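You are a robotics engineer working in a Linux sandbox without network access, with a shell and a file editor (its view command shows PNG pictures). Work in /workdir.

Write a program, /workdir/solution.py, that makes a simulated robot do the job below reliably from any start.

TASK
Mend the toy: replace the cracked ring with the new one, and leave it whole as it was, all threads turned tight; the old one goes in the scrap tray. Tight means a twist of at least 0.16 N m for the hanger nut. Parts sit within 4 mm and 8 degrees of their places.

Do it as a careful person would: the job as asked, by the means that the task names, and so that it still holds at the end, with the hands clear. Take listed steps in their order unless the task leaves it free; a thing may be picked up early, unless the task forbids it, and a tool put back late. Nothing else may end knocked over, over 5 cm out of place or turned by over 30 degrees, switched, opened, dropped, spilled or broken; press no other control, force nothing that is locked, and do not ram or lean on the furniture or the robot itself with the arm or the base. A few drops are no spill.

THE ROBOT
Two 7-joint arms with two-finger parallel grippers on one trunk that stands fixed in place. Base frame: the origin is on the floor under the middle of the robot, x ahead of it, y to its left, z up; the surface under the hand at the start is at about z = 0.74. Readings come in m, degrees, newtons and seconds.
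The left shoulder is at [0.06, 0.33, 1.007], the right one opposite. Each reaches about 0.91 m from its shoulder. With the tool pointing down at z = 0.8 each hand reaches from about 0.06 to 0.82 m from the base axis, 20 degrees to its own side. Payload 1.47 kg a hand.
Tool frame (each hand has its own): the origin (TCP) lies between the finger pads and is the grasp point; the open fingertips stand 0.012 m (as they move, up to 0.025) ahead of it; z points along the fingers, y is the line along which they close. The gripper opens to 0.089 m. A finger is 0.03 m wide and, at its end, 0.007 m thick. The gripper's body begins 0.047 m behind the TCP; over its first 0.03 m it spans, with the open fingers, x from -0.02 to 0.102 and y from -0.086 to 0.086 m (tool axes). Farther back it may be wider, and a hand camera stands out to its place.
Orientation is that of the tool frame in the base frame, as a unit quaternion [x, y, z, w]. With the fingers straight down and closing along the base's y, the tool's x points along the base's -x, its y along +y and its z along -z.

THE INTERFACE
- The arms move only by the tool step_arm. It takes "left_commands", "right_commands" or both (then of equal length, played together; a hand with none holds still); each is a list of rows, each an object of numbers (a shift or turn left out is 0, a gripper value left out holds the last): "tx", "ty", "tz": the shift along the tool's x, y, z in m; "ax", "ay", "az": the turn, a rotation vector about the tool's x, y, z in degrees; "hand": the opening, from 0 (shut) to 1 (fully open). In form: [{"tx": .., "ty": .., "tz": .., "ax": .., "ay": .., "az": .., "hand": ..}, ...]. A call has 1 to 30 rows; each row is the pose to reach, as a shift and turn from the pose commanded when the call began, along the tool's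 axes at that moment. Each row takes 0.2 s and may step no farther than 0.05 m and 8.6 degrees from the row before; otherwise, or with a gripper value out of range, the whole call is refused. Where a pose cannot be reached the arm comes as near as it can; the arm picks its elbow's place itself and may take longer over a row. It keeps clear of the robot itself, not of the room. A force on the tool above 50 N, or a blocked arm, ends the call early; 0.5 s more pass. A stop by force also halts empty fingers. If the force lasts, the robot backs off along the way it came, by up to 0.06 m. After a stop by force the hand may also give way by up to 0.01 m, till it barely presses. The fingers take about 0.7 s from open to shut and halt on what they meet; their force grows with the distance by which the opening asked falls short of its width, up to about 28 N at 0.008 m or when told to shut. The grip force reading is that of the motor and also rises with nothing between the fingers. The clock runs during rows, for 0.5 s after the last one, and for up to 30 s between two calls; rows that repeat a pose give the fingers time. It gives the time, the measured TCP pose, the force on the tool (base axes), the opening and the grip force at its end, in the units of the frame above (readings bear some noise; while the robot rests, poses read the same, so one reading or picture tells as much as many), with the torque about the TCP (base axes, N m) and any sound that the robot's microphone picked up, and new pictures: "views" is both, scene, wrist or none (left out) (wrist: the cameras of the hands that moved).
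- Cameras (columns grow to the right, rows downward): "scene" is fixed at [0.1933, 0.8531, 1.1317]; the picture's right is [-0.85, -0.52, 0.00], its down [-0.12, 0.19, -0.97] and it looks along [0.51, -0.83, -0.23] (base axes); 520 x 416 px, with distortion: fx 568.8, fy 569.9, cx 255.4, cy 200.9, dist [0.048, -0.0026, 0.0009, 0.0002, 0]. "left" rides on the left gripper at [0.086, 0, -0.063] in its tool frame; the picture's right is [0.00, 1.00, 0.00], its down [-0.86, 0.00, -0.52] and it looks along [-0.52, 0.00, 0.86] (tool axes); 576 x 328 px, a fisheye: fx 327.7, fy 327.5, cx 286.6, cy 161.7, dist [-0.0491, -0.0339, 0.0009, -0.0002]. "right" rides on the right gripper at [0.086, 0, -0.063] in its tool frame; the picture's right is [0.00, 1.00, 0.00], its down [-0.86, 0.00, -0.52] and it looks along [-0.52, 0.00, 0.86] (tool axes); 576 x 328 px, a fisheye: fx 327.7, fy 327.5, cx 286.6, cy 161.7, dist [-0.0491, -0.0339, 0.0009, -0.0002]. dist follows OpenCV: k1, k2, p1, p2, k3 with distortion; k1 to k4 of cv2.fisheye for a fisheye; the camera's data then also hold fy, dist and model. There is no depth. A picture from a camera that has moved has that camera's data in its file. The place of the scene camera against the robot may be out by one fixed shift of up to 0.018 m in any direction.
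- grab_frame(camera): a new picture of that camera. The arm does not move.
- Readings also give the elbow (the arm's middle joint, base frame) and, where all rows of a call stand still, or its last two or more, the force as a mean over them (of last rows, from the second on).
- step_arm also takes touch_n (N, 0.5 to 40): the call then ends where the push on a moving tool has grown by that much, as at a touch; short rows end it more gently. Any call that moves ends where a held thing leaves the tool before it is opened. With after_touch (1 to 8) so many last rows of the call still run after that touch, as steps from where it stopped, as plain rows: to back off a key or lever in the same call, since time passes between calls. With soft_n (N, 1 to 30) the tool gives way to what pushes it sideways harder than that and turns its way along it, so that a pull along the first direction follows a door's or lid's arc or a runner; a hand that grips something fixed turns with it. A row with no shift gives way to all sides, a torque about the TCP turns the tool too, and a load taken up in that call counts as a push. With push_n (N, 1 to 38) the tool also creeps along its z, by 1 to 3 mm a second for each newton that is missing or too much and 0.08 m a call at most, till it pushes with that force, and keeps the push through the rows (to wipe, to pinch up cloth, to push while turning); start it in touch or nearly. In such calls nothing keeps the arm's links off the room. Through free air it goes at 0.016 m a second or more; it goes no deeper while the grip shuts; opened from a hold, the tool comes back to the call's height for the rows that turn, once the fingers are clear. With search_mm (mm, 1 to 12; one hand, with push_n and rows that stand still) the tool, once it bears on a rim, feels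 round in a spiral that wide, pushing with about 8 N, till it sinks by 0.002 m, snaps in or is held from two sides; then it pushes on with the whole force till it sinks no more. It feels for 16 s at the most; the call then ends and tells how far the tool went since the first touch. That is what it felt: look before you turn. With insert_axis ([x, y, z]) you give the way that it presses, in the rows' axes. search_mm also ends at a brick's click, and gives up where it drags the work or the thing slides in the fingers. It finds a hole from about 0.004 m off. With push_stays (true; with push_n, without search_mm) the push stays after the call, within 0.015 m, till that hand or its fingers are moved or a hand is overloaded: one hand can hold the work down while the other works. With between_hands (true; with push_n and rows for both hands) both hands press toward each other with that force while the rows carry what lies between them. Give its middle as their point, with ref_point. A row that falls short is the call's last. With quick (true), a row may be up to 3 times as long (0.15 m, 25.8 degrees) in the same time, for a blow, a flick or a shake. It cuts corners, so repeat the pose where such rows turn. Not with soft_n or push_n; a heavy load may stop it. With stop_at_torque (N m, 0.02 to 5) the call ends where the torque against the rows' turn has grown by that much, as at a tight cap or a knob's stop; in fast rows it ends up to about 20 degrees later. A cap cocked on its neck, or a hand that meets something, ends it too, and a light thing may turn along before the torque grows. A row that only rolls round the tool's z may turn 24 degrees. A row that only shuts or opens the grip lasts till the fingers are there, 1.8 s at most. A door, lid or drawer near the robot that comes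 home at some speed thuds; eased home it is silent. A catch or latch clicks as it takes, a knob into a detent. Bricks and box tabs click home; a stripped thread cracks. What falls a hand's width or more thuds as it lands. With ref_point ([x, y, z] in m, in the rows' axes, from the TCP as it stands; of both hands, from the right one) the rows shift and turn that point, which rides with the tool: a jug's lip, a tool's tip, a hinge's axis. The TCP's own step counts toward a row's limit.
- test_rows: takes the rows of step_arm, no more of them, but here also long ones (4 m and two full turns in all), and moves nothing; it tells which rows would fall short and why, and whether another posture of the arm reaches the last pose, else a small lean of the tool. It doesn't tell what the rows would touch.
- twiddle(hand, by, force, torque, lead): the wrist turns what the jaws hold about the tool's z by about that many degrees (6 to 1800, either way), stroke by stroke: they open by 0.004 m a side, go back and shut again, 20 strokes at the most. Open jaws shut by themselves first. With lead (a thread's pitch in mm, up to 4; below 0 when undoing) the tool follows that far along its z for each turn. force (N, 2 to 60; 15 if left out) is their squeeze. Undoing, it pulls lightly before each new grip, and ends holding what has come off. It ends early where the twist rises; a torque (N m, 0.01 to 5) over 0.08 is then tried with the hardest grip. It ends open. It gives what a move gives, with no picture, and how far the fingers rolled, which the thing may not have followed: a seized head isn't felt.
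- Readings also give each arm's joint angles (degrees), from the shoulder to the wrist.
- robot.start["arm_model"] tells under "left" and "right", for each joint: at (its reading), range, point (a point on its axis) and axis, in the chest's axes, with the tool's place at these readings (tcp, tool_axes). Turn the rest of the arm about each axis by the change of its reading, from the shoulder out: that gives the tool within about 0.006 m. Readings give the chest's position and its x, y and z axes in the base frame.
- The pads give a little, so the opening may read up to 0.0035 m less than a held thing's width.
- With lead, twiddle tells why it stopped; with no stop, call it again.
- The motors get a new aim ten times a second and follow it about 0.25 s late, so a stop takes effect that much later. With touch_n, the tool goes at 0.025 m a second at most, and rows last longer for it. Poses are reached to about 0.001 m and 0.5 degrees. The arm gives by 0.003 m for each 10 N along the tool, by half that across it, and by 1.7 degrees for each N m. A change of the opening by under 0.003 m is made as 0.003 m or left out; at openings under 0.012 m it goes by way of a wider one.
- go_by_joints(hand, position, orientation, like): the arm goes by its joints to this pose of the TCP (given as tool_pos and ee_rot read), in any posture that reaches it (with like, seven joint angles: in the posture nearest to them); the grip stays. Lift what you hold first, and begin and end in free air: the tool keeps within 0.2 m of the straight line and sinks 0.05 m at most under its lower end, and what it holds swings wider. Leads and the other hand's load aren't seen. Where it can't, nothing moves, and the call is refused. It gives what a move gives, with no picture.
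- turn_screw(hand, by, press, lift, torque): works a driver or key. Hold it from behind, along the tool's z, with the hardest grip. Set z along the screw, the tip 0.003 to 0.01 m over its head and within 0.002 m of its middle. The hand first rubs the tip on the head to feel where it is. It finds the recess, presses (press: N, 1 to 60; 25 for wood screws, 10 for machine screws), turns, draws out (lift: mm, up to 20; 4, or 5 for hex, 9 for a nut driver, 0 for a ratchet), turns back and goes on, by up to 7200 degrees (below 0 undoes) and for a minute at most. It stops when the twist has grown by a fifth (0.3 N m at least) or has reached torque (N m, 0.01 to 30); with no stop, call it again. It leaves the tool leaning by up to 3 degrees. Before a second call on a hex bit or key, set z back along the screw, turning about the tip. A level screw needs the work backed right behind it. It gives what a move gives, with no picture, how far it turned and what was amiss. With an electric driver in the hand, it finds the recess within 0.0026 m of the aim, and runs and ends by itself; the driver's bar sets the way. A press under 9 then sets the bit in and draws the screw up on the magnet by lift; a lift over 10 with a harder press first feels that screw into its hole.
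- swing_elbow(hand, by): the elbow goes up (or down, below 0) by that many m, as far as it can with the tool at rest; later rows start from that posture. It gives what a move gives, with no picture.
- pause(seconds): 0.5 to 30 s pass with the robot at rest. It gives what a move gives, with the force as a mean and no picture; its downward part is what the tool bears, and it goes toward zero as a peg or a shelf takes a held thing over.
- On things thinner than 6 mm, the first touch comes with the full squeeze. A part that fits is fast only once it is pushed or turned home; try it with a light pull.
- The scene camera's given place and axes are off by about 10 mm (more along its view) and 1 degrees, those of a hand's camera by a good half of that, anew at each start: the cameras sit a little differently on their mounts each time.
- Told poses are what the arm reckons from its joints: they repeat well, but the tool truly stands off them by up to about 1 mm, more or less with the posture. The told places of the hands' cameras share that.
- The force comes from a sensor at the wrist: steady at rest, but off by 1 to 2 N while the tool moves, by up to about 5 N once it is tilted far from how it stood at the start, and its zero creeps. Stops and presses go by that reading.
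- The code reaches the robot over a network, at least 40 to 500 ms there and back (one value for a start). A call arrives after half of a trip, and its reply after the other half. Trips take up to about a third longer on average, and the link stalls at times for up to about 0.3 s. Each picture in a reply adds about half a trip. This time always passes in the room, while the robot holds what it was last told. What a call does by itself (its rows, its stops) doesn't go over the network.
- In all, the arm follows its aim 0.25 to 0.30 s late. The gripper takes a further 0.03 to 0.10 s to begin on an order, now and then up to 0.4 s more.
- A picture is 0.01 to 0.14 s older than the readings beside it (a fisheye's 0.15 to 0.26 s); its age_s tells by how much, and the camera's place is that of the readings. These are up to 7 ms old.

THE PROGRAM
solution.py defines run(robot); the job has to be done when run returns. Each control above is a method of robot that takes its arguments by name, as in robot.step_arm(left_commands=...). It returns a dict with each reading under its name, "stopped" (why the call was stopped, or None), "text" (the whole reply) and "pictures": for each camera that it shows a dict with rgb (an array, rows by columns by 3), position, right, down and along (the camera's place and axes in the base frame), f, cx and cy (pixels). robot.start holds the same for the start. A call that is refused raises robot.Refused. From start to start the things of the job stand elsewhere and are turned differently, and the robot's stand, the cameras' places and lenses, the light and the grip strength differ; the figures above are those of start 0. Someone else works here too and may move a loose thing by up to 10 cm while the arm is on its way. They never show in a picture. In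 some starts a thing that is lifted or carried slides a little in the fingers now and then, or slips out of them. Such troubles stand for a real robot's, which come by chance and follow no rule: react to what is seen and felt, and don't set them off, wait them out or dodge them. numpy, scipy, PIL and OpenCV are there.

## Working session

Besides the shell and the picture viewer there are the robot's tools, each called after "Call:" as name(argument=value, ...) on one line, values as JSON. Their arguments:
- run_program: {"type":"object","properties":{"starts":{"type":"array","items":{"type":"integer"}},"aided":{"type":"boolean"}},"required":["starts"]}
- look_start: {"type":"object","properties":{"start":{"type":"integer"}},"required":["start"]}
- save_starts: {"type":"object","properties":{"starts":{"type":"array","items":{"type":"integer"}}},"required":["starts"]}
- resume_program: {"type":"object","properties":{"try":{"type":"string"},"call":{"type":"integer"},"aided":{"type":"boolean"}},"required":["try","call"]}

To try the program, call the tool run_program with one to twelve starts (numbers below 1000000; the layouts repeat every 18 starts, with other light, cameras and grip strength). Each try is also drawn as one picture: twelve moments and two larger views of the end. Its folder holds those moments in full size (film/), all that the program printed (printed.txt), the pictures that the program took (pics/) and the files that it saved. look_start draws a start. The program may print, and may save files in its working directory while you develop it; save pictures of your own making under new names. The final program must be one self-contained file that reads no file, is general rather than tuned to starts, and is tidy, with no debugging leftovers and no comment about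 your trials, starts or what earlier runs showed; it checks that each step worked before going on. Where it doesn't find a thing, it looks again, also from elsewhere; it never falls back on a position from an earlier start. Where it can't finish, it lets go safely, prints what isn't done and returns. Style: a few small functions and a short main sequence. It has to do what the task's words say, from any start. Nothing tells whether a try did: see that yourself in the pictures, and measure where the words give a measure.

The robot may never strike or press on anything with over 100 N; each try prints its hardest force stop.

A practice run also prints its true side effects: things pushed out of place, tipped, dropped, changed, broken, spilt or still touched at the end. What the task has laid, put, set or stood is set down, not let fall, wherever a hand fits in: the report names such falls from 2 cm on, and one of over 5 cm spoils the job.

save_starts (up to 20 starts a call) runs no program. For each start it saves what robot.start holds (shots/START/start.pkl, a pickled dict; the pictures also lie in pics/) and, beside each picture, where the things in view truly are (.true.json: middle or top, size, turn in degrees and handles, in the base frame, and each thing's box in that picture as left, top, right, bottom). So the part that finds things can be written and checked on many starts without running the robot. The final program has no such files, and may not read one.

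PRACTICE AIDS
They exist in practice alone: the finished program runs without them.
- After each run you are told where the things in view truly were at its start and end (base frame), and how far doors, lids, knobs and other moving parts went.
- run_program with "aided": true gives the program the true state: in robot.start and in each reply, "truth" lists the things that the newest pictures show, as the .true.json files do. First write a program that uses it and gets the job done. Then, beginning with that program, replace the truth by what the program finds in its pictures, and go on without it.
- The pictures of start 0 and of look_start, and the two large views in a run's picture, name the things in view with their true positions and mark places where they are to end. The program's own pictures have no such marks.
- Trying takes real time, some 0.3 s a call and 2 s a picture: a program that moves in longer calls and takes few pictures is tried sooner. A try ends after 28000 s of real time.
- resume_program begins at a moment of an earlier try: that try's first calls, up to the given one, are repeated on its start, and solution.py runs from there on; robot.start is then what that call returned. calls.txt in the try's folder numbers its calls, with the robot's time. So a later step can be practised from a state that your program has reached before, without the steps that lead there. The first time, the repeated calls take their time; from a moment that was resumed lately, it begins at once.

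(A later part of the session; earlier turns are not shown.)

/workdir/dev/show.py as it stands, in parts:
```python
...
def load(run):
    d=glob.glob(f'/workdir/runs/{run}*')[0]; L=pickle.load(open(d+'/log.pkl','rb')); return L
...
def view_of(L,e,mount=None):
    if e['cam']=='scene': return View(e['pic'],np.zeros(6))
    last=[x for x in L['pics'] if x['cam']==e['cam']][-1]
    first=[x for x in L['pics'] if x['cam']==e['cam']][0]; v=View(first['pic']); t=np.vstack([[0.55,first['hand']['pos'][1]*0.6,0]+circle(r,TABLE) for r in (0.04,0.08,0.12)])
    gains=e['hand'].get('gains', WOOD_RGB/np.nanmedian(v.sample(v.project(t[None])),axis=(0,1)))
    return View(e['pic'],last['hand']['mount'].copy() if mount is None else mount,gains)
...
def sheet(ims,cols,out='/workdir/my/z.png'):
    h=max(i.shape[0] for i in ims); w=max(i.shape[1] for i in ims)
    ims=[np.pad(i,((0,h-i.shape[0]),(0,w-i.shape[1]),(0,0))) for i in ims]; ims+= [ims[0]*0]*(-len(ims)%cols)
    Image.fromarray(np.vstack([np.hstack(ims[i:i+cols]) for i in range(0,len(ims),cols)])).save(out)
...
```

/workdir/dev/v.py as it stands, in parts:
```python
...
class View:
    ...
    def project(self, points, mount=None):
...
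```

```bash
cd /workdir/src; cat e_job.py
```

```text
# ---------------------------------------------------------------- the bench: what is where

class Bench:
    """What is known of the table and the things on it, and where the hands have room."""

    def __init__(self, robot):
        self.robot = robot
        self.hands = self.left, self.right = Hand(robot, 'left'), Hand(robot, 'right')
        self.toy, self.tray = Toy(), Tray()
        self.cracked, self.new = ring('cracked ring', 'pale'), ring('new ring', 'green')
        self.nut = hanger_nut()
        self.parts = [self.cracked, self.new, lick('pink lick', 'pink'), ring('yellow roller', 'yellow', 0.0275, 0.0025),
                      lick('brown lick', 'brown'), self.nut]
        self.margin, self.fixtures = None, []
        self.order, self.yaws, self.toy_home = None, {}, None
        self.tight = False

    def loose(self):
        held = [hand.load for hand in self.hands]
        return [part for part in self.parts if part not in self.toy.stack + held]

    def in_tray(self, part):
        return part in self.loose() and apart(part.pose, self.tray.pose) < 0.048

    def toy_at_home(self):
        return self.toy_home is None or apart(self.toy.pose, self.toy_home) < 0.015

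    def obstacles(self, hand, but):
        things = [t for t in [self.toy, self.tray] + self.loose() if t is not but and t.pose is not None]
        columns = self.fixtures + [column for thing in things for column in thing.columns()]
        if self.right.pressing and hand is self.left:
            columns += [(x, y, r, z + r) for x, y, z, r in self.right.spheres(self.right.pos, *self.right.aim)]
        return np.array(columns)

    def map_table(self, views):
        """Note where there is bare table, and take whatever stands behind that as in the way."""
        grid = table_grid(0.01)
        bare = np.any([view.shows('wood', grid) > 0.7 for view in views], axis=0)
        for thing in [self.toy, self.tray] + self.loose():
            bare |= np.linalg.norm(grid[..., :2] - thing.pose[:2], axis=-1) < thing.radius + 0.015
        bare = ndimage.grey_opening(ndimage.binary_fill_holes(ndimage.median_filter(bare, 5)), 7)
        self.margin = 0.01 * ndimage.distance_transform_edt(bare)
        depth = 0.01 * ndimage.distance_transform_edt(~bare)
        behind = np.maximum.accumulate(bare, axis=0) & ~bare & (depth < 0.12)
        grid[..., 2] += 2.5 * depth
        self.fixtures = [(x, y, 0.008, top) for x, y, top in grid[::2, ::2][behind[::2, ::2]]]

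    def grip_heading(self, hand, pitch, point, thing, wanted=None):
        """Cost and heading of the best way to have the tool at a point of the thing.

        wanted is a heading and its period; a thing that lies can only be gripped across."""
        columns = self.obstacles(hand, thing)
        columns = columns[np.linalg.norm(columns[:, :2] - point[:2], axis=1) < 0.35]
        wanted, dearest = ((thing.pose[3], 360 / thing.lobes), np.inf) if thing.lying else (wanted, 6)
        best = (np.inf, None)
        for turn in TURNS[pitch]:
            heading = hand.azimuth(point) + turn
            poses = [point, point - 0.02 * level(heading) * (pitch == TILTED),
                     standoff(point, heading, pitch, thing is self.toy)]
            longest = hand.stretch(at_height(point, HIGH), heading, pitch)
            cost = (min(-35 - turn, 90) / 50) ** 2 + (max(0, longest - 0.675) / 0.01) ** 2
            if wanted:
                cost += min(dearest, (wrap(heading - wanted[0], wanted[1]) / 3) ** 2)
            if cost < best[0] and longest < 0.71 and min(hand.stretch(p, heading, pitch) for p in poses) > 0.26:
                gap = min(clearance(hand.spheres(p, heading, pitch), columns) for p in poses)
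                if gap > -0.006:
                    best = min(best, (cost + (max(0, 0.03 - gap) / 0.008) ** 2 + 30 * (gap < 0.004), heading))
        return best

    def heading_for(self, hand, pitch, point, thing, wanted=None):
        cost, heading = self.grip_heading(hand, pitch, point, thing, wanted)
        if heading is None:
            raise Trouble(f'the {hand.side} hand has no room at the {thing.name}')
        return heading

    def spot_cost(self, thing, spot, grips):
        """How badly a spot suits a thing that has to be gripped there in each of these ways."""
        return sum(self.grip_heading(hand, pitch, at_height(spot, TABLE + z), thing)[0] for hand, pitch, z in grips)

    def free_spot(self, thing, grips, near):
        """The best bare spot near a place, away from the other things and the ways to them."""
        spots = table_grid(0.01)[::2, ::2][self.margin[::2, ::2] > thing.radius + 0.045]
        costs = np.linalg.norm(spots[:, :2] - near[:2], axis=1) / 0.05
        for other in [self.toy, self.tray] + self.loose():
            if other is not thing:
                gaps = np.linalg.norm(spots[:, :2] - other.pose[:2], axis=1) - other.radius - thing.radius
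                wanted = 0.12 if other in (self.toy, self.new) and thing is not self.toy else 0.07
                costs += np.where(gaps < 0.025, np.inf, (np.maximum(0, wanted - gaps) / 0.015) ** 2)
        best, chosen = np.inf, None
        for i in np.argsort(costs):
            if costs[i] < best:
                cost = costs[i] + self.spot_cost(thing, spots[i], grips)
                if cost < best:
                    best, chosen = cost, spots[i]
        if chosen is None:
            raise Trouble(f'there is no free spot for the {thing.name}')
        return chosen


def clearance(spheres, columns):
    """The least gap between spheres (x, y, z, radius) and columns (x, y, radius, top)."""
    columns = np.reshape(columns, (-1, 4))
    aside = np.linalg.norm(spheres[:, None, :2] - columns[:, :2], axis=-1) - columns[:, 2]
    above = spheres[:, 2:3] - columns[:, 3]
    return np.min(np.hypot(np.maximum(aside, 0), np.maximum(above, 0)) - spheres[:, 3:], initial=1.0)


def standoff(point, heading, pitch, tall):
    """From where a hand has a last full look at what it is to grip at the point."""
    if pitch == TILTED:
        return at_height(point - (0.09 if tall else 0.04) * level(heading), LOW)
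    return at_height(point, max(LOW, point[2] + 0.055))


# ---------------------------------------------------------------- looking

def locate(thing, views, leeway=0.02, any_turn=False, needed=0.4):
    """Refine a thing's pose in the views, which have to show it about where it was."""
    pose, support = place_on_table(thing, views, leeway, any_turn, shifts=6)
    if support < needed:
        raise Trouble(f'the {thing.name} is not where it was')
    thing.put(pose)


def search(bench, thing, views):
    """Find a thing on the table, looking from more places for as long as it does not show clearly."""
    for hand, turn in [(hand, turn) for turn in (-30, -100, -260) for hand in bench.hands] + [(None, 0)]:
        support, pose, lying = find(thing, views, bench.margin, thing in bench.parts)
        if support > (0.6 if hand else 0.5):
            thing.lay(lying)
            return thing.put(pose)
        if hand:
            point = hand.shoulder * [1, 0.4, 0] + [0.48, 0, HIGH + 0.05]
            hand.move(point, hand.azimuth(point) + turn, UPRIGHT)
            views.append(hand.look())
            hand.retire()
    raise Trouble(f'the {thing.name} is nowhere to be seen')


def view_toy(hand, toy, aside=0, z=HIGH, pitch=STEEP):
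    heading = hand.azimuth(toy.pose) - (45 if hand.side == 'left' else 20)
    back = max(0.11, apart(toy.pose, hand.shoulder) - 0.72)
    hand.move(at_height(toy.pose[:3] - back * level(heading) + aside * level(heading + 90), z), heading, pitch)
    return hand.look()


def seated(toy, part, views, seat):
    """How clearly the views show the part's colour on the spindle, standing at this height."""
    middle, seen = toy.pose[:3] + (seat + 0.5 * part.height) * UP, [0]
    for view in views:
        front = [0.9 * part.radius * level(bearing(view.eye - middle) + turn) for turn in (-30, -10, 10, 30)]
        seen.append(view.shows(part.colour, middle + np.array([front])).mean())
    return np.nanmax(seen)


def read_stack(bench, views):
    """Tell from the colours on the spindle which parts are on it."""
    toy = bench.toy
    toy.stack, toy.gap = [], 0
    while bench.nut not in toy.stack:
        fitting = [part for part in bench.loose()
                   if (toy.seat() > SHOULDER if part is bench.nut else toy.seat() + part.height < TIP)]
        scores = [seated(toy, part, views, toy.seat()) for part in fitting]
        if max(scores, default=0) < 0.5:
            break
        toy.stack.append(fitting[np.argmax(scores)])
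    for part in bench.loose():
        if toy.seat() < SHOULDER and part is not bench.nut and seated(toy, part, views[-1:], SHOULDER) > 0.7:
            toy.gap = SHOULDER - toy.seat()
            toy.stack.append(part)
    toy.put(toy.pose)


def calibrate(bench, hand):
    """Learn how the hand's camera sits from several views of the toy, which the left also places."""
    toy, views, first = bench.toy, [], hand is bench.left
    hand.mount[:] = 0
    if first:
        azimuth, distance = hand.azimuth(toy.pose), apart(toy.pose, hand.shoulder)
        above = at_height(hand.shoulder + min(distance, 0.66) * level(azimuth), HIGH)
        for turn in (-320, -230, -140, -50):
            hand.move(above, azimuth + turn, UPRIGHT)
            views.append(hand.look())
        toy.put(fit(views, toy.pieces(), toy.pose, [0.02, 0.02, 0, 0, 0, 0], MOUNT_LEEWAY)[0])
    for aside, z, pitch in ((0, HIGH, STEEP), (0, 0.90, TILTED), (0.05, LOW, TILTED), (-0.05, LOW, TILTED)):
        views.append(view_toy(hand, toy, aside, z, pitch))
    hand.retire()
    leeway = [0.02 * first] * 2 + [0] * 4
    toy.put(fit(views, toy.pieces(), toy.pose, leeway, MOUNT_LEEWAY)[0])
    if first:
        read_stack(bench, views[-4:-2])
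    pose, support = fit(views, toy.pieces(), toy.pose, leeway, MOUNT_LEEWAY)
    toy.put(pose)
    supports = [fit([view], toy.pieces(), toy.pose, [0.002] * 2 + [0] * 4)[1] for view in views]
    if support < 0.55 or min(supports) < 0.4 or np.abs(hand.mount[:3]).max() > 0.03:
        hand.mount[:] = 0
        raise Trouble(f'the views of the {hand.side} camera do not agree')
    hand.calibrated = True
    return views


def survey(bench):
    """Take the hands out of the way and find everything afresh."""
    toy = bench.toy
    for hand in bench.hands:
        if hand.pressing:
            release_foot(bench)
        if not hand.load:
            hand.open()
        hand.retire()
    views = [hand.look() for hand in bench.hands]
    toy.stack, toy.gap = [], 0
    for part in bench.loose():
        part.lay(False)
    search(bench, toy, views)
    if bench.left.calibrated:
        hand = bench.right if bench.left.load else bench.left
        views.append(view_toy(hand, toy))
        hand.retire()
        locate(toy, views[-1:])
        read_stack(bench, views)
    for hand in bench.hands:
        if not hand.calibrated:
            views += [view for view in calibrate(bench, hand) if view.eye[2] > HIGH]
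    if bench.order is None and bench.loose() != [bench.new]:
        raise Trouble('the parts of the toy cannot be made out')
    bench.order = bench.order or [bench.new if part is bench.cracked else part for part in toy.stack]
    for thing in [bench.tray] + bench.loose():
        search(bench, thing, views)
    if bench.margin is None:
        bench.map_table(views)


def check_hold(hand):
    """See how the load really sits in the fingers, and return its tilt."""
    thing = hand.load
    leeway = [0.01, 0.01, 0.01, 4 if thing.lobes else 0, 6, 6]
    pose, support = best_fit([hand.look()], thing, leeway)
    if support < 0.3:
        return 0
    thing.put(pose)
    hand.take(thing)
    return np.hypot(*pose[4:])


# ---------------------------------------------------------------- picking and placing

def travel(bench, hand, goal, heading, pitch):
    """Go over to the goal: an empty hand above everything, a load as low as there is room."""
    z, load = HIGH, hand.load
    if load:
        lowest = TABLE - hand.hold[2] + 0.012 if pitch == hand.aim[1] else LOW
        columns = bench.obstacles(hand, load)
        way = np.linspace([*hand.pos, hand.heading, hand.pitch], [*goal, heading, pitch], 30)
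        for z in np.append(np.arange(lowest, HIGH, 0.02), HIGH):
            spheres = np.vstack([hand.spheres(at_height(p, z), *p[3:]) for p in way])
            rim = np.vstack([placed(circle(load.radius, 0, 12), hand.load_pose(at_height(p, z), p[3])) for p in way])
            if clearance(np.vstack([spheres, np.column_stack([rim, 0 * rim[:, 0]])]), columns) > 0.018:
                break
    step = 0.012 if load is bench.toy else 0.03
    if load or hand.pos[2] < z:
        hand.move(at_height(hand.pos, z), step=step)
    hand.move(at_height(goal, z), heading, pitch, step)
    if goal[2] < z - 0.003:
        hand.glide(goal)
    hand.rise(goal[2])


def reach_for(bench, hand, pitch, thing, height, short):
    """Bring the open fingers round a thing at a height over its foot, looking at each stage."""
    owner = bench.toy if thing in bench.toy.stack else thing
    tall = owner is bench.toy

    def point():
        return thing.pose[:3] + height * UP - short * level(heading)

    heading = bench.heading_for(hand, pitch, thing.pose[:3] + height * UP, owner)
    back = 0.10 if pitch < UPRIGHT else 0.03 * (not tall)
    travel(bench, hand, at_height(point() - back * level(heading), HIGH), heading, max(pitch, STEEP))
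    hand.open()
    view = hand.look()
    needed = 0.3 if bench.right.pressing and tall else 0.4
    locate(owner, [view], any_turn=True, needed=needed)
    if thing.lobes and tall and pitch == TILTED:
        locate(thing, [view], 0.001, any_turn=True)
    heading = bench.heading_for(hand, pitch, point(), owner)
    travel(bench, hand, standoff(point(), heading, pitch, tall), heading, pitch)
    locate(owner, [hand.look()], needed=needed)
    if pitch == TILTED:
        hand.rise(point()[2])
        hand.glide(at_height(point(), hand.pos[2]))
    hand.glide(point())
    hand.settle(point())


def pick(bench, hand, pitch, thing):
    """Grip a thing and lift it free of the table or the spindle."""
    on_toy = thing in bench.toy.stack
    reach_for(bench, hand, pitch, thing, thing.grip, 0.003 if pitch == TILTED else 0)
    if thing in bench.loose():
        locate(thing, [hand.look()], needed=0.25)
        if apart(thing.pose, hand.pos) > 0.010:
            raise Trouble(f'the {thing.name} has moved')
    hand.grasp(thing)
    if on_toy:
        bench.toy.stack, bench.toy.gap = bench.toy.stack[:-1], 0
        bench.yaws.setdefault(len(bench.toy.stack), thing.pose[3] - bench.toy.pose[3])
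        hand.glide(at_height(hand.pos, TABLE + TIP + 0.008 + thing.grip), 0.004)
        hand.move(hand.pos - 0.09 * level(hand.heading))
    else:
        hand.move(hand.pos + 0.012 * UP, step=0.004)


def set_down(bench, hand, place, heading):
    """Lower the load at the place until it stands, let go and draw back."""
    thing = hand.load
    travel(bench, hand, hand.tool_for(place + 0.012 * UP, heading), heading, hand.hold_pitch)
    hand.probe(hand.pos - 0.03 * UP, 0.002, 2.5 + 2 * (thing is bench.toy))
    if not -0.012 < thing.pose[2] - place[2] < 0.008:
        raise Trouble(f'the {thing.name} did not come to stand')
    hand.open(hand.width + 0.012)
    thing.put([*thing.pose[:2], place[2], *thing.pose[3:]])
    hand.glide(at_height(hand.pos, max(LOW, hand.pos[2] + 0.05)))


def park(bench, hand, *grips):
    """Set the load down where this hand, and any other grips, can take it up again."""
    thing, pitch, toy = hand.load, hand.hold_pitch, bench.toy
    near = thing.pose if thing is toy else toy.pose[:3] - 0.15 * level(bench.left.azimuth(toy.pose) - 60)
    spot = bench.free_spot(thing, [(hand, pitch, thing.grip), *grips], near)
    set_down(bench, hand, spot, bench.heading_for(hand, pitch, spot + thing.grip * UP, thing))


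def pick_somehow(bench, thing, grips):
    """Pick a thing with the best of these hands and pitches."""
    hand, pitch = min(grips, key=lambda grip: bench.spot_cost(thing, thing.pose, [(*grip, thing.grip)]))
    for other in bench.hands:
        if (other is not hand or hand.wound() > 30) and not other.pressing:
            other.retire()
    pick(bench, hand, pitch, thing)
    return hand


def shift(bench, part, grip):
    """Move a loose part to where there is room for this grip; one that lies is tipped upright on the way."""
    free = [hand for hand in bench.hands if not hand.pressing]
    hand = pick_somehow(bench, part, product(free, [STEEP] if part.lying else [UPRIGHT, STEEP, TILTED]))
    if part.lying:
        part.lay(False)
        hand.hold, hand.hold_pitch = np.array([0, 0, -0.028, 0]), OVER
    park(bench, hand, grip)
    hand.retire()


def fetch(bench, hand, pitch, part):
    """Pick a part in this way, after shifting it if that cannot be done where it is."""
    grip = (hand, pitch, part.grip)
    if part in bench.loose() and (part.lying or bench.spot_cost(part, part.pose, [grip]) > 8):
        shift(bench, part, grip)
    pick_somehow(bench, part, [(hand, pitch)])


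def feel_down(hand, centre, bottom, step, radii):
    """Lower the load's underside to a height, trying round the centre where it is held up."""
    shifts = [np.zeros(3)] + [shift for radius in radii for shift in circle(radius, 0, 6 + int(800 * radius))]
    for i, shift in enumerate(shifts):
        goal = hand.tool_for(at_height(centre + shift, bottom), hand.aim[0])
        if i:
            hand.move(hand.pos + 0.003 * UP)
            hand.settle(at_height(goal, hand.pos[2]))
        if not hand.probe(goal, step, 2.5) or hand.pos[2] < goal[2] + 0.002:
            return centre + shift
    raise Trouble(f'the {hand.load.name} does not go onto the spindle')


def bring_over_tip(bench, hand, heading, pitch):
    """Hold the load just above the spindle's tip, with its hole on the axis."""
    toy, thing = bench.toy, hand.load

    def over_tip(gap):
        return hand.tool_for(toy.pose[:3] + (TIP + gap) * UP, heading)

    travel(bench, hand, standoff(over_tip(0.01), heading, pitch, True) if pitch == TILTED else over_tip(0.025), heading, pitch)
    locate(toy, [hand.look()], needed=0.3 if bench.right.pressing else 0.4)
    check_hold(hand)
    hand.rise(over_tip(0.012)[2])
    hand.move(over_tip(0.012))
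    limit = 6 if thing is bench.nut else 3.5
    if check_hold(hand) > limit or hand.hold[2] > 0.002 - thing.grip or np.linalg.norm(hand.hold[:2]) > 0.012:
        raise Trouble(f'the {thing.name} has shifted in the fingers')
    hand.settle(over_tip(0.004))


# ---------------------------------------------------------------- the steps of the job

def toy_grips(bench):
    return [(bench.left, UPRIGHT, bench.toy.grip), (bench.left, TILTED, 0.06), (bench.right, TILTED, 0.032)]


def lift_toy(bench):
    """Pick the toy by its nut, or else by the spindle's tip."""
    bench.toy.width = bench.nut.width if bench.nut in bench.toy.stack else 0.010
    return pick_somehow(bench, bench.toy, [(bench.left, UPRIGHT), (bench.left, TILTED), (bench.right, TILTED)])


def make_room(bench):
    """Shift parts that have fallen or are in the way, and stand the toy where both hands can work on it."""
    toy = bench.toy

    def cramped():
        return bench.spot_cost(toy, toy.pose, toy_grips(bench)) > 9

    for part in bench.loose():
        if part is not bench.cracked and (part.lying or apart(part.pose, toy.pose) < (0.17 if cramped() else 0.10)):
            shift(bench, part, (bench.left, TILTED, part.grip))
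    if cramped():
        if bench.toy_home is None:
            bench.toy_home = toy.pose[:3]
        park(bench, lift_toy(bench), *toy_grips(bench))


def put_toy_back(bench):
    toy = bench.toy
    if not bench.toy_at_home():
        hand = lift_toy(bench)
        point = bench.toy_home + toy.grip * UP
        set_down(bench, hand, bench.toy_home, bench.heading_for(hand, hand.aim[1], point, toy, (-hand.hold[3], 360)))


def hold_foot(bench):
    """Press the toy's foot onto the table with the right fingertips, one each side of the hub."""
    hand = bench.right
    if hand.pressing:
        return
    bench.left.retire()
    hand.retire()
    reach_for(bench, hand, TILTED, bench.toy, 0.037, 0.022)
    hand.open(0.064)
    if not hand.probe(hand.pos - 0.015 * UP, 0.003, 3):
        raise Trouble('the fingers did not find the foot of the toy')
    touched, hand.pressing = hand.pos, True
    hand.play([{}] * 15, push_n=20, push_stays=True, insert_axis=(-UP @ hand.axes).tolist())
    hand.steady()
    if hand.force[2] < 12:
        raise Trouble('the foot of the toy is not held')
    bench.toy.put(bench.toy.pose + [*(hand.pos - touched)[:2], 0, 0, 0, 0])


def release_foot(bench):
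    hand = bench.right
    hand.pressing = False
    hand.move(hand.pos + 0.015 * UP, step=0.004)
    hand.open()
    hand.move(at_height(hand.pos - 0.07 * level(hand.heading), LOW))
    hand.retire()


def undo_nut(bench):
    hand, nut = bench.left, bench.nut
    hold_foot(bench)
    reach_for(bench, hand, UPRIGHT, nut, nut.grip, 0)
    bench.tight = False
    if not any('come off' in hand.twiddle(by=-900, torque=0.8, lead=-PITCH) for _ in range(6)):
        raise Trouble('the nut does not come off')
    nut.put([*(hand.pos - (nut.grip + 0.003) * UP), hand.heading + 15, 0, 0])
    hand.grasp(nut)
    bench.toy.stack.remove(nut)
    hand.glide(hand.pos + 0.025 * UP, 0.003)
    check_hold(hand)
    park(bench, hand)
    hand.retire()
    release_foot(bench)


def scrap(bench):
    """Lay the cracked ring in the middle of the tray."""
    hand, old, tray = bench.right, bench.cracked, bench.tray
    fetch(bench, hand, TILTED, old)
    for back, z in ((0.15, 0.88), (0.10, LOW)):
        point = tray.pose[:3] + (0.004 + old.grip) * UP
        heading = bench.heading_for(hand, TILTED, point, tray, (tray.pose[3], 90))
        travel(bench, hand, at_height(point - back * level(heading), z), heading, TILTED)
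        locate(tray, [hand.look()], any_turn=True, needed=0.3)
    check_hold(hand)
    set_down(bench, hand, tray.pose[:3] + 0.004 * UP, heading)


def put_on(bench, part):
    """Slide a part down the spindle, turned as it was, and leave it on its seat."""
    hand, toy = bench.left, bench.toy
    fetch(bench, hand, TILTED, part)
    seat = TABLE + toy.seat()
    wanted = (bench.yaws.get(len(toy.stack), 0) + toy.pose[3] - hand.hold[3], 360 / (part.lobes or 1))
    heading = bench.heading_for(hand, TILTED, at_height(toy.pose, seat + part.grip), toy, wanted)
    bring_over_tip(bench, hand, heading, TILTED)
    centre = feel_down(hand, toy.pose[:3], TABLE + TIP - 0.006, 0.002, (0.0025, 0.005))
    centre = feel_down(hand, centre, TABLE + SHOULDER - 0.007, 0.002, (0.0012, 0.0024))
    centre = feel_down(hand, centre, seat + 0.006, 0.004, (0.001,))
    hand.probe(hand.pos - 0.014 * UP, 0.002, 2.5)
    hand.open()
    hand.rise(max(LOW, hand.pos[2] + 0.005))
    hand.move(hand.pos - 0.10 * level(heading))
    if seated(toy, part, [hand.look()], toy.seat()) < 0.4:
        raise Trouble(f'the {part.name} is not on its seat')
    toy.stack.append(part)


def start_nut(bench):
    """Set the nut on the thread, far enough down to be turned on."""
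    hand, toy, nut = bench.left, bench.toy, bench.nut
    fetch(bench, hand, UPRIGHT, nut)
    heading = bench.heading_for(hand, UPRIGHT, toy.pose[:3] + (TIP + nut.grip) * UP, toy)
    bring_over_tip(bench, hand, heading, UPRIGHT)
    hand.probe(hand.pos - 0.02 * UP, 0.0015, 3)
    if nut.pose[2] > TABLE + TIP - 0.003:
        hand.play([{}] * 5, push_n=8, search_mm=4)
    if not -0.010 < nut.pose[2] - TABLE - TIP < -0.003:
        raise Trouble('the nut does not find the thread')
    toy.stack.append(nut)


def felt_twist(hand):
    """Grip the nut and turn on by single degrees; return the twist that it bears."""
    zero = hand.torque[2]
    hand.play([{'hand': 0.0}] * 3)
    for _ in range(15):
        hand.play([{'az': 1}] * 2)
        if hand.torque[2] - zero >= TIGHT:
            break
    twist = hand.torque[2] - zero
    hand.open()
    return twist


def tighten_nut(bench):
    hand = bench.left
    hold_foot(bench)
    start_nut(bench)
    hand.rolled = 0
    if not any('twist' in hand.twiddle(by=720, torque=TIGHT, lead=PITCH) for _ in range(7)):
        raise Trouble('the nut does not get tight')
    if hand.rolled < 1000:
        raise Trouble('the nut jams before its seat')
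    twist = felt_twist(hand)
    if twist < TIGHT:
        raise Trouble(f'the nut holds only {twist:.2f} N m')
    bench.tight = True
    hand.retire()
    release_foot(bench)


def undone(bench):
    """What is still missing, by the latest look."""
    checks = {'the cracked ring is not in the tray': bench.order and bench.in_tray(bench.cracked),
              'the toy is not whole': bench.toy.stack == bench.order, 'the nut is not tight': bench.tight,
              'the toy is not back in its place': bench.toy_at_home()}
    return [text for text, passed in checks.items() if not passed]


def mend(bench):
    """Do whatever is left of the job."""
    toy = bench.toy
    for hand in bench.hands:
        if hand.load:
            park(bench, hand)
    if bench.cracked in bench.loose() and apart(bench.cracked.pose, bench.tray.pose) > 0.08:
        scrap(bench)
    if not bench.tight:
        make_room(bench)
    while toy.gap or toy.stack != bench.order[:len(toy.stack)] or (bench.nut in toy.stack and not bench.tight):
        top = toy.stack[-1]
        if top is bench.nut:
            undo_nut(bench)
        elif top is bench.cracked:
            scrap(bench)
        else:
            fetch(bench, bench.left, TILTED, top)
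            park(bench, bench.left)
    for part in bench.order[len(toy.stack):-1]:
        put_on(bench, part)
    if bench.nut not in toy.stack:
        tighten_nut(bench)
    put_toy_back(bench)
    if not bench.in_tray(bench.cracked):
        scrap(bench)


def let_go(bench):
    """Stand down whatever is still held, and take the hands away."""
    for hand in bench.hands:
        with suppress(Trouble):
            if hand.load:
                park(bench, hand)
        with suppress(Trouble):
            if hand.pressing:
                release_foot(bench)
            if hand.load:
                hand.move(hand.pos, pitch=hand.hold_pitch)
                hand.probe(at_height(hand.pos, TABLE), 0.004, 3)
            hand.open()
            hand.retire()


def run(robot):
    bench = Bench(robot)
    for hand in reversed(bench.hands):
        with suppress(Trouble):
            hand.unfold()
    for _ in range(16):
        try:
            survey(bench)
            if not undone(bench):
                print('The toy is mended.')
                return
            mend(bench)
        except Trouble as trouble:
            print(f'Looking again: {trouble}.')
    let_go(bench)
    print('Not done:', '; '.join(undone(bench) or ['the last look at the toy']))
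```

```bash
cd /workdir; ls runs | tr '\n' ' '; echo; grep -H -i "slipped" runs/0*/log.txt | grep -v "^runs/020" | cut -c1-170; echo; grep -H "left the tool\|the held" runs/0*/log.txt | grep -v "^runs/020" | cut -c1-220
```

```text
002_start0 003_start17 004_start7 005_start17 006_start17 007_start11 007_start12 007_start2 007_start3 008_start17 009_start17 010_start17 012_start0 013_start0 014_start0 014_start4 015_start0 015_start16 016_start38 016_start41 016_start45 016_start47 016_start48 016_start53 017_start47 018_start38 018_start47 019_start1 019_start10 019_start13 019_start14 019_start15 019_start3 019_start6 019_start7 019_start8 020_start1 020_start13 020_start7 
runs/014_start4/log.txt:  99  313.4    TROUBLE pick the brown lick slipped from the fingers support [0.45, 0.6, 0.76, 0.88] [[30.0, 20.0, -14.0, 107.0, 66.0, 35.0, 89.0],
runs/014_start4/log.txt: 291  701.5      TROUBLE travel the yellow roller slipped from the fingers support [0.77, 0.75, 0.77, 0.75] [[-77.0, 42.0, 68.0, 155.0, -10.0, -13
runs/015_start0/log.txt: 316  807.8      TROUBLE travel the brown lick slipped from the fingers support [0.69, 0.69, 0.82, 0.69] [[-15.0, 10.0, 4.0, 135.0, 79.0, 36.0, 55
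runs/016_start47/log.txt: 171  491.1     TROUBLE travel the cracked ring slipped from the fingers support [0.83, 0.83, 0.82, 0.83] [[-21.0, -19.0, 10.0, 117.0, 3.0, 81.0,
runs/019_start6/log.txt: 157  465.3      TROUBLE travel the pink lick slipped from the fingers support [0.8, 0.87, 0.87, 0.87] [[30.0, 27.0, 8.0, 92.0, 48.0, 52.0, 86.0],

runs/012_start0/log.txt:  98  224.2    * step_arm right stopped in row 4 (right hand): the held thing left the tool; the commanded pose is now the meas [0.5663, 0.2194, 0.7728] [-0.6, 0.5, -0.1] 0.064  
runs/013_start0/log.txt:  79  286.2     * step_arm right stopped in row 5 (right hand): the held thing left the tool; the commanded pose is now the meas [0.5623, 0.2196, 0.7734] [0.1, 0.4, 0.2] 0.0636  
runs/014_start4/log.txt:  80  273.0     * step_arm right stopped in row 5 (right hand): the held thing left the tool; the commanded pose is now the meas [0.6414, 0.0804, 0.7732] [1.4, 0.2, 2.4] 0.0645  
runs/014_start4/log.txt:  99  313.4    * step_arm left stopped in row 12 (left hand): the held thing left the tool; the commanded pose is now the meas [0.6629, 0.0843, 0.9453] [1.6, -0.4, 2.2] 0.0  
runs/014_start4/log.txt: 291  701.5      * step_arm left stopped in row 3 (left hand): the held thing left the tool; the commanded pose is now the measu [0.5088, 0.2608, 0.8029] [0.3, -0.1, -0.6] 0.026  
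runs/015_start0/log.txt:  77  285.0     * step_arm right stopped in row 5 (right hand): the held thing left the tool; the commanded pose is now the meas [0.5643, 0.2194, 0.7729] [1.1, 0.7, 1.6] 0.0644  
runs/015_start0/log.txt: 316  807.8      * step_arm left stopped in row 6 (left hand): the held thing left the tool; the commanded pose is now the measu [0.559, 0.3376, 0.8456] [0.0, 0.5, -0.4] 0.0  
runs/015_start0/log.txt: 417 1009.9    * step_arm right stopped in row 5 (right hand): the held thing left the tool; the commanded pose is now the meas [0.5661, 0.2253, 0.7734] [1.0, 0.5, 0.9] 0.0636  
runs/015_start0/log.txt: 485 1264.9     * step_arm right stopped in row 5 (right hand): the held thing left the tool; the commanded pose is now the meas [0.5687, 0.2307, 0.7735] [2.0, 0.5, 1.1] 0.0636  
runs/015_start16/log.txt: 418 1115.3     * step_arm right stopped in row 5 (right hand): the held thing left the tool; the commanded pose is now the meas [0.5334, 0.3167, 0.7728] [0.4, 0.9, 0.4] 0.064  
runs/016_start41/log.txt:  80  269.6     * step_arm right stopped in row 5 (right hand): the held thing left the tool; the commanded pose is now the meas [0.6336, 0.133, 0.7733] [0.6, -0.2, 0.4] 0.0639  
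runs/016_start41/log.txt: 352  783.7        * step_arm left stopped in row 1 (right hand): the held thing left the tool; the commanded pose is now the meas [0.4582, 0.3833, 1.0704] [0.4, -0.5, -0.6] 0.0887  
runs/016_start41/log.txt: 355  788.1    * step_arm right stopped in row 5 (right hand): the held thing left the tool; the commanded pose is now the meas [0.6385, 0.1298, 0.7722] [0.4, -0.4, 1.7] 0.0644  
runs/016_start41/log.txt: 411 1004.0     * step_arm right stopped in row 5 (right hand): the held thing left the tool; the commanded pose is now the meas [0.6405, 0.1324, 0.7734] [0.1, -0.5, 0.6] 0.0639  
runs/016_start45/log.txt: 382 1061.2     * step_arm right stopped in row 5 (right hand): the held thing left the tool; the commanded pose is now the meas [0.6079, 0.2716, 0.7727] [0.6, -0.1, 1.5] 0.064  
runs/016_start47/log.txt:  77  269.2     * step_arm right stopped in row 5 (right hand): the held thing left the tool; the commanded pose is now the meas [0.4448, 0.1126, 0.7765] [1.6, -0.1, 0.8] 0.064  
runs/016_start47/log.txt: 171  491.1     * step_arm right stopped in row 11 (right hand): the held thing left the tool; the commanded pose is now the mea [0.48, -0.1608, 0.8037] [1.9, 0.5, 1.5] 0.0  
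runs/016_start47/log.txt: 419  930.2    * step_arm right stopped in row 5 (right hand): the held thing left the tool; the commanded pose is now the meas [0.4426, 0.1138, 0.7777] [2.0, 0.3, 1.5] 0.0644  
runs/016_start47/log.txt: 453  998.2       * step_arm left stopped in row 1 (right hand): the held thing left the tool; the commanded pose is now the meas [0.4261, 0.3376, 1.0002] [0.8, 0.9, 0.4] 0.0889  
runs/016_start47/log.txt: 455 1000.6        * step_arm left stopped in row 2 (right hand): the held thing left the tool; the commanded pose is now the meas [0.4488, 0.3203, 1.0002] [0.7, 1.0, 0.2] 0.0889  
runs/016_start47/log.txt: 456 1002.6   * step_arm left stopped in row 2 (right hand): the held thing left the tool; the commanded pose is now the meas [0.4487, 0.3202, 1.0003] [0.6, 0.9, 0.1] 0.0889  
runs/016_start47/log.txt: 457 1003.5   * step_arm left stopped in row 2 (right hand): the held thing left the tool; the commanded pose is now the meas [0.4453, 0.3461, 1.0302] [0.8, 0.9, 0.3] 0.0889  
runs/016_start47/log.txt: 459 1006.2    * step_arm right stopped in row 4 (right hand): the held thing left the tool; the commanded pose is now the meas [0.4427, 0.1152, 0.7736] [1.9, 0.6, 1.0] 0.0644  
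runs/016_start47/log.txt: 485 1056.4        * step_arm left stopped in row 2 (right hand): the held thing left the tool; the commanded pose is now the meas [0.4337, 0.3719, 1.0508] [0.9, 1.0, 0.1] 0.0889  
runs/016_start47/log.txt: 488 1060.1    * step_arm right stopped in row 4 (right hand): the held thing left the tool; the commanded pose is now the meas [0.4447, 0.1198, 0.7733] [2.2, 0.2, 1.2] 0.0637  
runs/016_start47/log.txt: 547 1262.0     * step_arm right stopped in row 5 (right hand): the held thing left the tool; the commanded pose is now the meas [0.4495, 0.1238, 0.7755] [2.3, 0.4, 0.5] 0.0637  
runs/016_start48/log.txt: 396 1001.0     * step_arm right stopped in row 5 (right hand): the held thing left the tool; the commanded pose is now the meas [0.6106, 0.2541, 0.7729] [1.7, 0.2, 2.9] 0.0636  
runs/016_start53/log.txt:  79  282.3     * step_arm right stopped in row 4 (right hand): the held thing left the tool; the commanded pose is now the meas [0.5031, 0.2406, 0.773] [0.3, 0.0, 0.0] 0.0649  
runs/018_start38/log.txt:  74  143.7  * step_arm left stopped in row 4 (right hand): the held thing left the tool; the commanded pose is now the meas [0.68, 0.2383, 0.9335] [1.8, -0.2, -0.1] 0.0435  
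runs/018_start38/log.txt:  79  154.4   * step_arm right stopped in row 5 (right hand): the held thing left the tool; the commanded pose is now the meas [0.659, 0.2268, 0.7727] [0.3, 0.2, 0.4] 0.0643  
runs/018_start47/log.txt:  58  107.2  * step_arm left stopped in row 3 (right hand): the held thing left the tool; the commanded pose is now the meas [0.4398, 0.3898, 1.0801] [0.2, 0.1, -0.3] 0.0889  
runs/018_start47/log.txt:  59  109.5  * step_arm left stopped in row 8 (right hand): the held thing left the tool; the commanded pose is now the meas [0.4395, 0.3897, 1.0802] [0.0, 0.0, -0.4] 0.0889  
runs/018_start47/log.txt:  76  139.6   * step_arm right stopped in row 5 (right hand): the held thing left the tool; the commanded pose is now the meas [0.4444, 0.1123, 0.7756] [1.5, -0.1, 0.9] 0.0644  
runs/019_start1/log.txt: 395 1033.9     * step_arm right stopped in row 6 (right hand): the held thing left the tool; the commanded pose is now the meas [0.5948, 0.1841, 0.7727] [0.4, -0.5, -0.2] 0.0639  
runs/019_start10/log.txt:  85  302.3     * step_arm right stopped in row 6 (right hand): the held thing left the tool; the commanded pose is now the meas [0.5404, 0.1883, 0.7736] [0.1, 0.4, 0.3] 0.0643  
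runs/019_start13/log.txt: 368  955.6     * step_arm right stopped in row 6 (right hand): the held thing left the tool; the commanded pose is now the meas [0.6641, 0.1939, 0.7729] [-0.4, -1.0, 2.4] 0.0642  
runs/019_start14/log.txt:  81  286.8     * step_arm right stopped in row 4 (right hand): the held thing left the tool; the commanded pose is now the meas [0.5296, 0.2442, 0.7731] [-0.7, 0.8, 0.1] 0.0637  
runs/019_start14/log.txt: 399 1029.6     * step_arm right stopped in row 6 (right hand): the held thing left the tool; the commanded pose is now the meas [0.5313, 0.2487, 0.7732] [-0.9, 0.9, 0.4] 0.0637  
runs/019_start15/log.txt:  81  290.9     * step_arm right stopped in row 6 (right hand): the held thing left the tool; the commanded pose is now the meas [0.5126, 0.1811, 0.7727] [0.4, 0.1, 0.6] 0.0645  
runs/019_start15/log.txt: 384  986.2     * step_arm right stopped in row 5 (right hand): the held thing left the tool; the commanded pose is now the meas [0.5136, 0.1806, 0.7728] [1.5, -0.5, 2.3] 0.0645  
runs/019_start3/log.txt:  84  305.6     * step_arm right stopped in row 3 (right hand): the held thing left the tool; the commanded pose is now the meas [0.6492, 0.178, 0.7728] [-0.4, -0.1, 1.0] 0.064  
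runs/019_start6/log.txt:  83  294.6     * step_arm right stopped in row 4 (right hand): the held thing left the tool; the commanded pose is now the meas [0.5964, 0.1371, 0.7738] [-0.6, -1.0, 2.2] 0.0591  
runs/019_start6/log.txt: 157  465.3      * step_arm left stopped in row 14 (left hand): the held thing left the tool; the commanded pose is now the meas [0.5116, -0.1562, 0.968] [-1.2, -0.3, 0.0] 0.0  
runs/019_start7/log.txt:  78  314.8     * step_arm right stopped in row 5 (right hand): the held thing left the tool; the commanded pose is now the meas [0.5525, 0.1163, 0.7729] [1.1, 0.1, 1.2] 0.0647  
runs/019_start7/log.txt: 405 1149.7     * step_arm right stopped in row 4 (right hand): the held thing left the tool; the commanded pose is now the meas [0.5596, 0.1246, 0.7731] [0.2, -0.2, 0.3] 0.0636  
runs/019_start8/log.txt:  80  295.9     * step_arm right stopped in row 4 (right hand): the held thing left the tool; the commanded pose is now the meas [0.5225, 0.228, 0.7732] [-1.2, 0.3, 1.2] 0.0637  
```

```bash
cd /workdir; cat dev/lg.sh; cat dev/show.py; cat dev/t26.py; cat dev/mp.py; nproc; free -g | head -2
```

```text
#!/bin/bash
# usage: lg.sh RUN_startS [grep -v pattern]
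grep -v -E "${2:-travel|reach_for|find }" /workdir/runs/$1/log.txt | sed 's/stopped in row/row/; s/the force on the tool changed by as much as was asked; the comm[a-z ]*/touch /; s/; the commanded pose[a-z ]*/ /; s/ (\(left\|right\) hand)//; s/true yaw/ty/; s/  */ /g' | cut -c1-${3:-190}
from v import *
import pickle, sys, glob
from PIL import Image
class R: 
    start=pickle.load(open('/workdir/shots/0/start.pkl','rb'))
def load(run):
    d=glob.glob(f'/workdir/runs/{run}*')[0]; L=pickle.load(open(d+'/log.pkl','rb')); return L
def bench_at(e):
    b=Bench(R); T={t.name:t for t in b.parts+[b.toy,b.tray]}
    b.toy.stack=[T[n] for n in e['stack']]
    for n,p in e['poses'].items(): T[n].pose=p
    return b,T
def view_of(L,e,mount=None):
    if e['cam']=='scene': return View(e['pic'],np.zeros(6))
    last=[x for x in L['pics'] if x['cam']==e['cam']][-1]
    first=[x for x in L['pics'] if x['cam']==e['cam']][0]; v=View(first['pic']); t=np.vstack([[0.55,first['hand']['pos'][1]*0.6,0]+circle(r,TABLE) for r in (0.04,0.08,0.12)])
    gains=e['hand'].get('gains', WOOD_RGB/np.nanmedian(v.sample(v.project(t[None])),axis=(0,1)))
    return View(e['pic'],last['hand']['mount'].copy() if mount is None else mount,gains)
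def draw(view,items,zoom=1):
    im=cv2.resize(view.picture['rgb'],None,fx=zoom,fy=zoom,interpolation=cv2.INTER_CUBIC)
    pt=lambda q: tuple(np.round(q*zoom+(zoom-1)/2).astype(int))
    for pieces,pose in items:
        for rim,found,n in view.edges(pieces,pose,3):
            for q,f in zip(view.project(placed(rim,pose)),found):
                ok=np.isfinite(f[0]) and np.linalg.norm(f-q)<1.2
                cv2.circle(im,pt(q),1 if zoom>1 else 0,(0,255,255) if ok else (255,0,255),-1)
    return im
def sheet(ims,cols,out='/workdir/my/z.png'):
    h=max(i.shape[0] for i in ims); w=max(i.shape[1] for i in ims)
    ims=[np.pad(i,((0,h-i.shape[0]),(0,w-i.shape[1]),(0,0))) for i in ims]; ims+= [ims[0]*0]*(-len(ims)%cols)
    Image.fromarray(np.vstack([np.hstack(ims[i:i+cols]) for i in range(0,len(ims),cols)])).save(out)
if __name__=='__main__':
    L=load(sys.argv[1]); ns=list(map(int,sys.argv[2:])); ims=[]
    for e in L['pics']:
        if e['n'] in ns:
            im=e['pic']['rgb'].copy(); cv2.putText(im,str(e['n']),(5,20),0,0.7,(255,0,255),2); ims.append(im)
    if not ns: print([(e['n'],e['cam'][0]) for e in L['pics']])
    else: sheet(ims,3)
from t17 import *
import time
for run,ns,name in (('019_start6',(163,164,178),'pink lick'),('019_start8',(289,290,291,292,293),'new ring'),('019_start8',(289,290,291,292,293),'cracked ring'),('019_start8',(289,290,291,292,293),'brown lick'),('019_start8',(289,290,291,292,293),'hanger nut')):
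    L=load(run); es=[e for e in L['pics'] if e['n'] in ns]; b,T=bench_at(es[0]); t0=time.time()
    tr=[e['truth'].get(NM.get(name,name)) for e in es]; tr=[t for t in tr if t]
    print(name,find(T[name],[view_of(L,e) for e in es],None,True),tr and (tr[0]['centre'],tr[0]['yaw'],tr[0]['tilt']),round(time.time()-t0,1))
from show import *
NM={'toy': 'toy spindle', 'new ring': 'ring', 'pink lick': 'pink salt lick', 'brown lick': 'brown molasses lick'}
def mapim(L,e,size=(576,328)):
    b,T=bench_at(e); g=table_grid(0.01); k=4
    px=lambda p:(int((0.85-p[1])*100*k*.9),int((1.0-p[0])*100*k*.9))
    im=np.zeros((size[1],size[0],3),np.uint8)
    g0=g if g.shape[:2]==L['margin'].shape else np.stack(np.meshgrid(np.arange(0.25,0.95,0.01),np.arange(-0.4,0.8,0.01),indexing='ij'),-1)
    for p,m in zip(g0.reshape(-1,g0.shape[-1]),L['margin'].ravel()):
        if m>0: cv2.circle(im,px(p),2,(120,100,60),-1)
    for x,y,r,t in L['fixtures']: cv2.circle(im,px((x,y)),2,(0,int(min(255,80+(t-.74)*800)),255),-1)
    for t in T.values():
        if t.pose is not None: cv2.circle(im,px(t.pose),int(t.radius*360),(255,255,255),1); cv2.putText(im,t.name[:3],px(t.pose),0,0.4,(255,0,255),1)
    return im
if __name__=='__main__':
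    ims=[]
    for a in sys.argv[1:]:
        run,*ns=a.split(','); L=load(run); P=L['pics']
        es=[min(P,key=lambda e:abs(e['n']-int(n))) for n in ns]
        ims.append(mapim(L,es[0]))
        for e in es:
            im=e['pic']['rgb'].copy(); cv2.putText(im,str(e['n']),(5,20),0,0.7,(255,0,255),2); ims.append(im)
    sheet(ims,3)
2
               total        used        free      shared  buff/cache   available
Mem:               3           0           3           0           0           3
```

```bash
cd /workdir/dev; cat t17.py; cat > t27.py <<'EOF'
from show import *
for run in ('020_start1','020_start7','020_start13'):
    L=load(run); last=None
    for e in L['pics']:
        t=e['truth'].get('hanger nut')
        if t and t['tilt']>30:
            s=(tuple(t['centre']),t['yaw'],t['tilt'])
            if s!=last: print(run,e['n'],e['cam'],t)
            last=s
    print(run,[ (e['n'],e['cam'][0],round(float(np.linalg.norm(np.array(e['pic']['position'])-e['truth']['hanger nut']['centre'])),2)) for e in L['pics'] if e['truth'].get('hanger nut',{}).get('tilt',0)>30][:40])
EOF
python3 t27.py | cut -c1-900
```

```text
from show import *
import re, v
NM={'toy': 'toy spindle', 'new ring': 'ring', 'pink lick': 'pink salt lick', 'brown lick': 'brown molasses lick'}
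def score_map(thing, views, margin):
    grid = table_grid(0.01)
    grid = (grid if margin is None else grid[margin > 0]).reshape(-1, 1, 3)
    around = grid + circle(thing.radius + 0.018, thing.height / 3, 12)
    grounds = ('wood',) if margin is None or thing.colour == 'grey' else ('wood', 'grey')
    score, count = 0, 1; per=[]
    for view in views:
        inside = view.shows(thing.colour, grid + thing.probes())
        outside = np.nan_to_num(sum(view.shows(ground, around) for ground in grounds))
        per.append((np.nan_to_num(inside).mean(1), outside.mean(1)))
        score = score + np.nan_to_num(inside).mean(1) * outside.mean(1)
        count = count + np.isfinite(inside).mean(1)
    return grid[:,0], score/count, per
def surveys(runs='01[56]'):
    for d in sorted(glob.glob(f'/workdir/runs/{runs}*')):
        L=pickle.load(open(d+'/log.pkl','rb')); P=L['pics']
        first=True
        for i,e in enumerate(P):
            if e['cam']=='scene':
                es=[P[i+1],P[i+2],e]; vs=[view_of(L,x,np.zeros(6) if first else None) for x in es]
                truth={}
                for x in es: truth.update(x['truth'])
                yield d.split('/')[-1],L,e,vs,truth,(None if first else L['margin'])
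                first=False
if __name__=='__main__':
  for name,L,e,vs,truth,margin in surveys():
    b=Bench(R); out=[]
    for t in [b.toy,b.tray]+b.parts:
        tr=truth.get(NM.get(t.name,t.name))
        if not tr or (t in b.parts and tr['foot_top_z'][0]>0.755): continue
        g,s,per=score_map(t,vs,margin); near=np.linalg.norm(g[:,:2]-tr['centre'][:2],axis=1)<0.04
        k=np.argmax(s*~near); j=np.argmax(s*near)
        out.append(f"{t.name[:5]} {s[near].max():.2f}/{s[k]:.2f}"+(' '+' '.join(f'{a[j]:.1f}*{o[j]:.1f}' for a,o in per) if s[j]<0.27 else ''))
    print(name,e['n'],' | '.join(out))
020_start1 87 left {'name': 'hanger nut', 'centre': [0.482, 0.552, 0.757], 'size': [0.044, 0.044, 0.046], 'yaw': 85.0, 'tilt': 111, 'foot_top_z': [0.723, 0.79]}
020_start1 [(87, 'l', 0.43), (88, 'r', 0.89), (90, 'l', 0.33), (93, 'l', 0.5), (96, 'r', 0.76), (99, 'l', 0.51), (102, 'r', 0.7), (106, 'l', 0.62), (111, 'r', 0.84), (117, 'r', 0.59), (121, 'r', 0.54), (126, 'r', 0.52), (139, 'r', 0.53), (144, 'l', 0.43), (145, 'r', 0.89), (147, 'l', 0.33), (150, 'l', 0.5), (153, 'r', 0.76), (156, 'l', 0.51), (159, 'r', 0.7), (163, 'l', 0.62), (168, 'r', 0.84), (174, 'r', 0.52), (179, 'l', 0.43), (180, 'r', 0.89), (182, 'l', 0.33), (185, 'l', 0.5), (188, 'r', 0.76), (191, 'l', 0.51), (194, 'r', 0.7), (198, 'l', 0.62), (203, 'r', 0.84), (209, 'r', 0.53), (214, 'l', 0.43), (215, 'r', 0.89), (217, 'l', 0.33), (220, 'l', 0.5), (223, 'r', 0.76), (226, 'l', 0.51), (229, 'r', 0.7)]
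020_start7 86 left {'name': 'hanger nut', 'centre': [0.71, 0.326, 0.754], 'size': [0.044, 0.044, 0.046], 'yaw': -7.0, 'tilt': 120, 'foot_top_z': [0.719, 0.789]}
020_start7 [(86, 'l', 0.53), (87, 'r', 0.77), (89, 'l', 0.35), (94, 'l', 0.34), (107, 'l', 0.53), (108, 'r', 0.77), (110, 'l', 0.35), (115, 'l', 0.34), (128, 'l', 0.53), (129, 'r', 0.77), (131, 'l', 0.35), (136, 'l', 0.34), (156, 'l', 0.53), (157, 'r', 0.77), (159, 'l', 0.35), (164, 'l', 0.34), (169, 'l', 0.53), (170, 'r', 0.77), (172, 'l', 0.35), (177, 'l', 0.34), (199, 'l', 0.53), (200, 'r', 0.77), (202, 'l', 0.35), (207, 'l', 0.34), (227, 'l', 0.53), (228, 'r', 0.77), (230, 'l', 0.35), (235, 'l', 0.34), (256, 'l', 0.53), (257, 'r', 0.77), (259, 'l', 0.35), (264, 'l', 0.34), (277, 'l', 0.53), (278, 'r', 0.77), (280, 'l', 0.35), (285, 'l', 0.34), (306, 'l', 0.53), (307, 'r', 0.77), (309, 'l', 0.35), (314, 'l', 0.34)]
020_start13 86 left {'name': 'hanger nut', 'centre': [0.765, 0.513, 0.761], 'size': [0.044, 0.044, 0.046], 'yaw': 39.0, 'tilt': 90, 'foot_top_z': [0.734, 0.788]}
020_start13 150 left {'name': 'hanger nut', 'centre': [0.609, 0.464, 0.761], 'size': [0.044, 0.044, 0.046], 'yaw': 141.0, 'tilt': 90, 'foot_top_z': [0.734, 0.788]}
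020_start13 [(86, 'l', 0.56), (87, 'r', 0.93), (89, 'l', 0.36), (95, 'l', 0.33), (100, 'l', 0.15), (108, 'l', 0.57), (109, 'r', 0.93), (111, 'l', 0.36), (117, 'l', 0.33), (122, 'l', 0.15), (125, 'l', 0.1), (150, 'l', 0.46), (151, 'r', 0.84), (153, 'l', 0.29), (159, 'l', 0.33), (163, 'l', 0.15), (166, 'l', 0.1)]
```

```bash
cd /workdir/dev; cat > t28.py <<'EOF'
from show import *
ims=[]
for run,ns in (('020_start1',(87,90,93,99)),('020_start7',(86,89,94,115)),('020_start13',(89,95,100,122,125,159,163,166))):
    L=load(run)
    for e in L['pics']:
        if e['n'] in ns:
            v=view_of(L,e); c=v.project(np.array(e['truth']['hanger nut']['centre'])); d=np.linalg.norm(v.eye-e['truth']['hanger nut']['centre'])
            h=int(328*0.045/d); x,y=np.round(c).astype(int)
            im=np.pad(e['pic']['rgb'],((200,200),(200,200),(0,0)))[y+200-h:y+200+h,x+200-h:x+200+h]
            im=cv2.resize(im,(300,300),interpolation=cv2.INTER_CUBIC); cv2.putText(im,run[4:]+' '+str(e['n']),(5,20),0,0.6,(255,0,255),2); ims.append(im)
sheet(ims,4)
EOF
python3 t28.py
```

```text
Traceback (most recent call last):
  File "/workdir/dev/t28.py", line 10, in <module>
    im=cv2.resize(im,(300,300),interpolation=cv2.INTER_CUBIC); cv2.putText(im,run[4:]+' '+str(e['n']),(5,20),0,0.6,(255,0,255),2); ims.append(im)
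cv2.error: OpenCV(4.12.0) /io/opencv/modules/imgproc/src/resize.cpp:4208: error: (-215:Assertion failed) !ssize.empty() in function 'resize'
```

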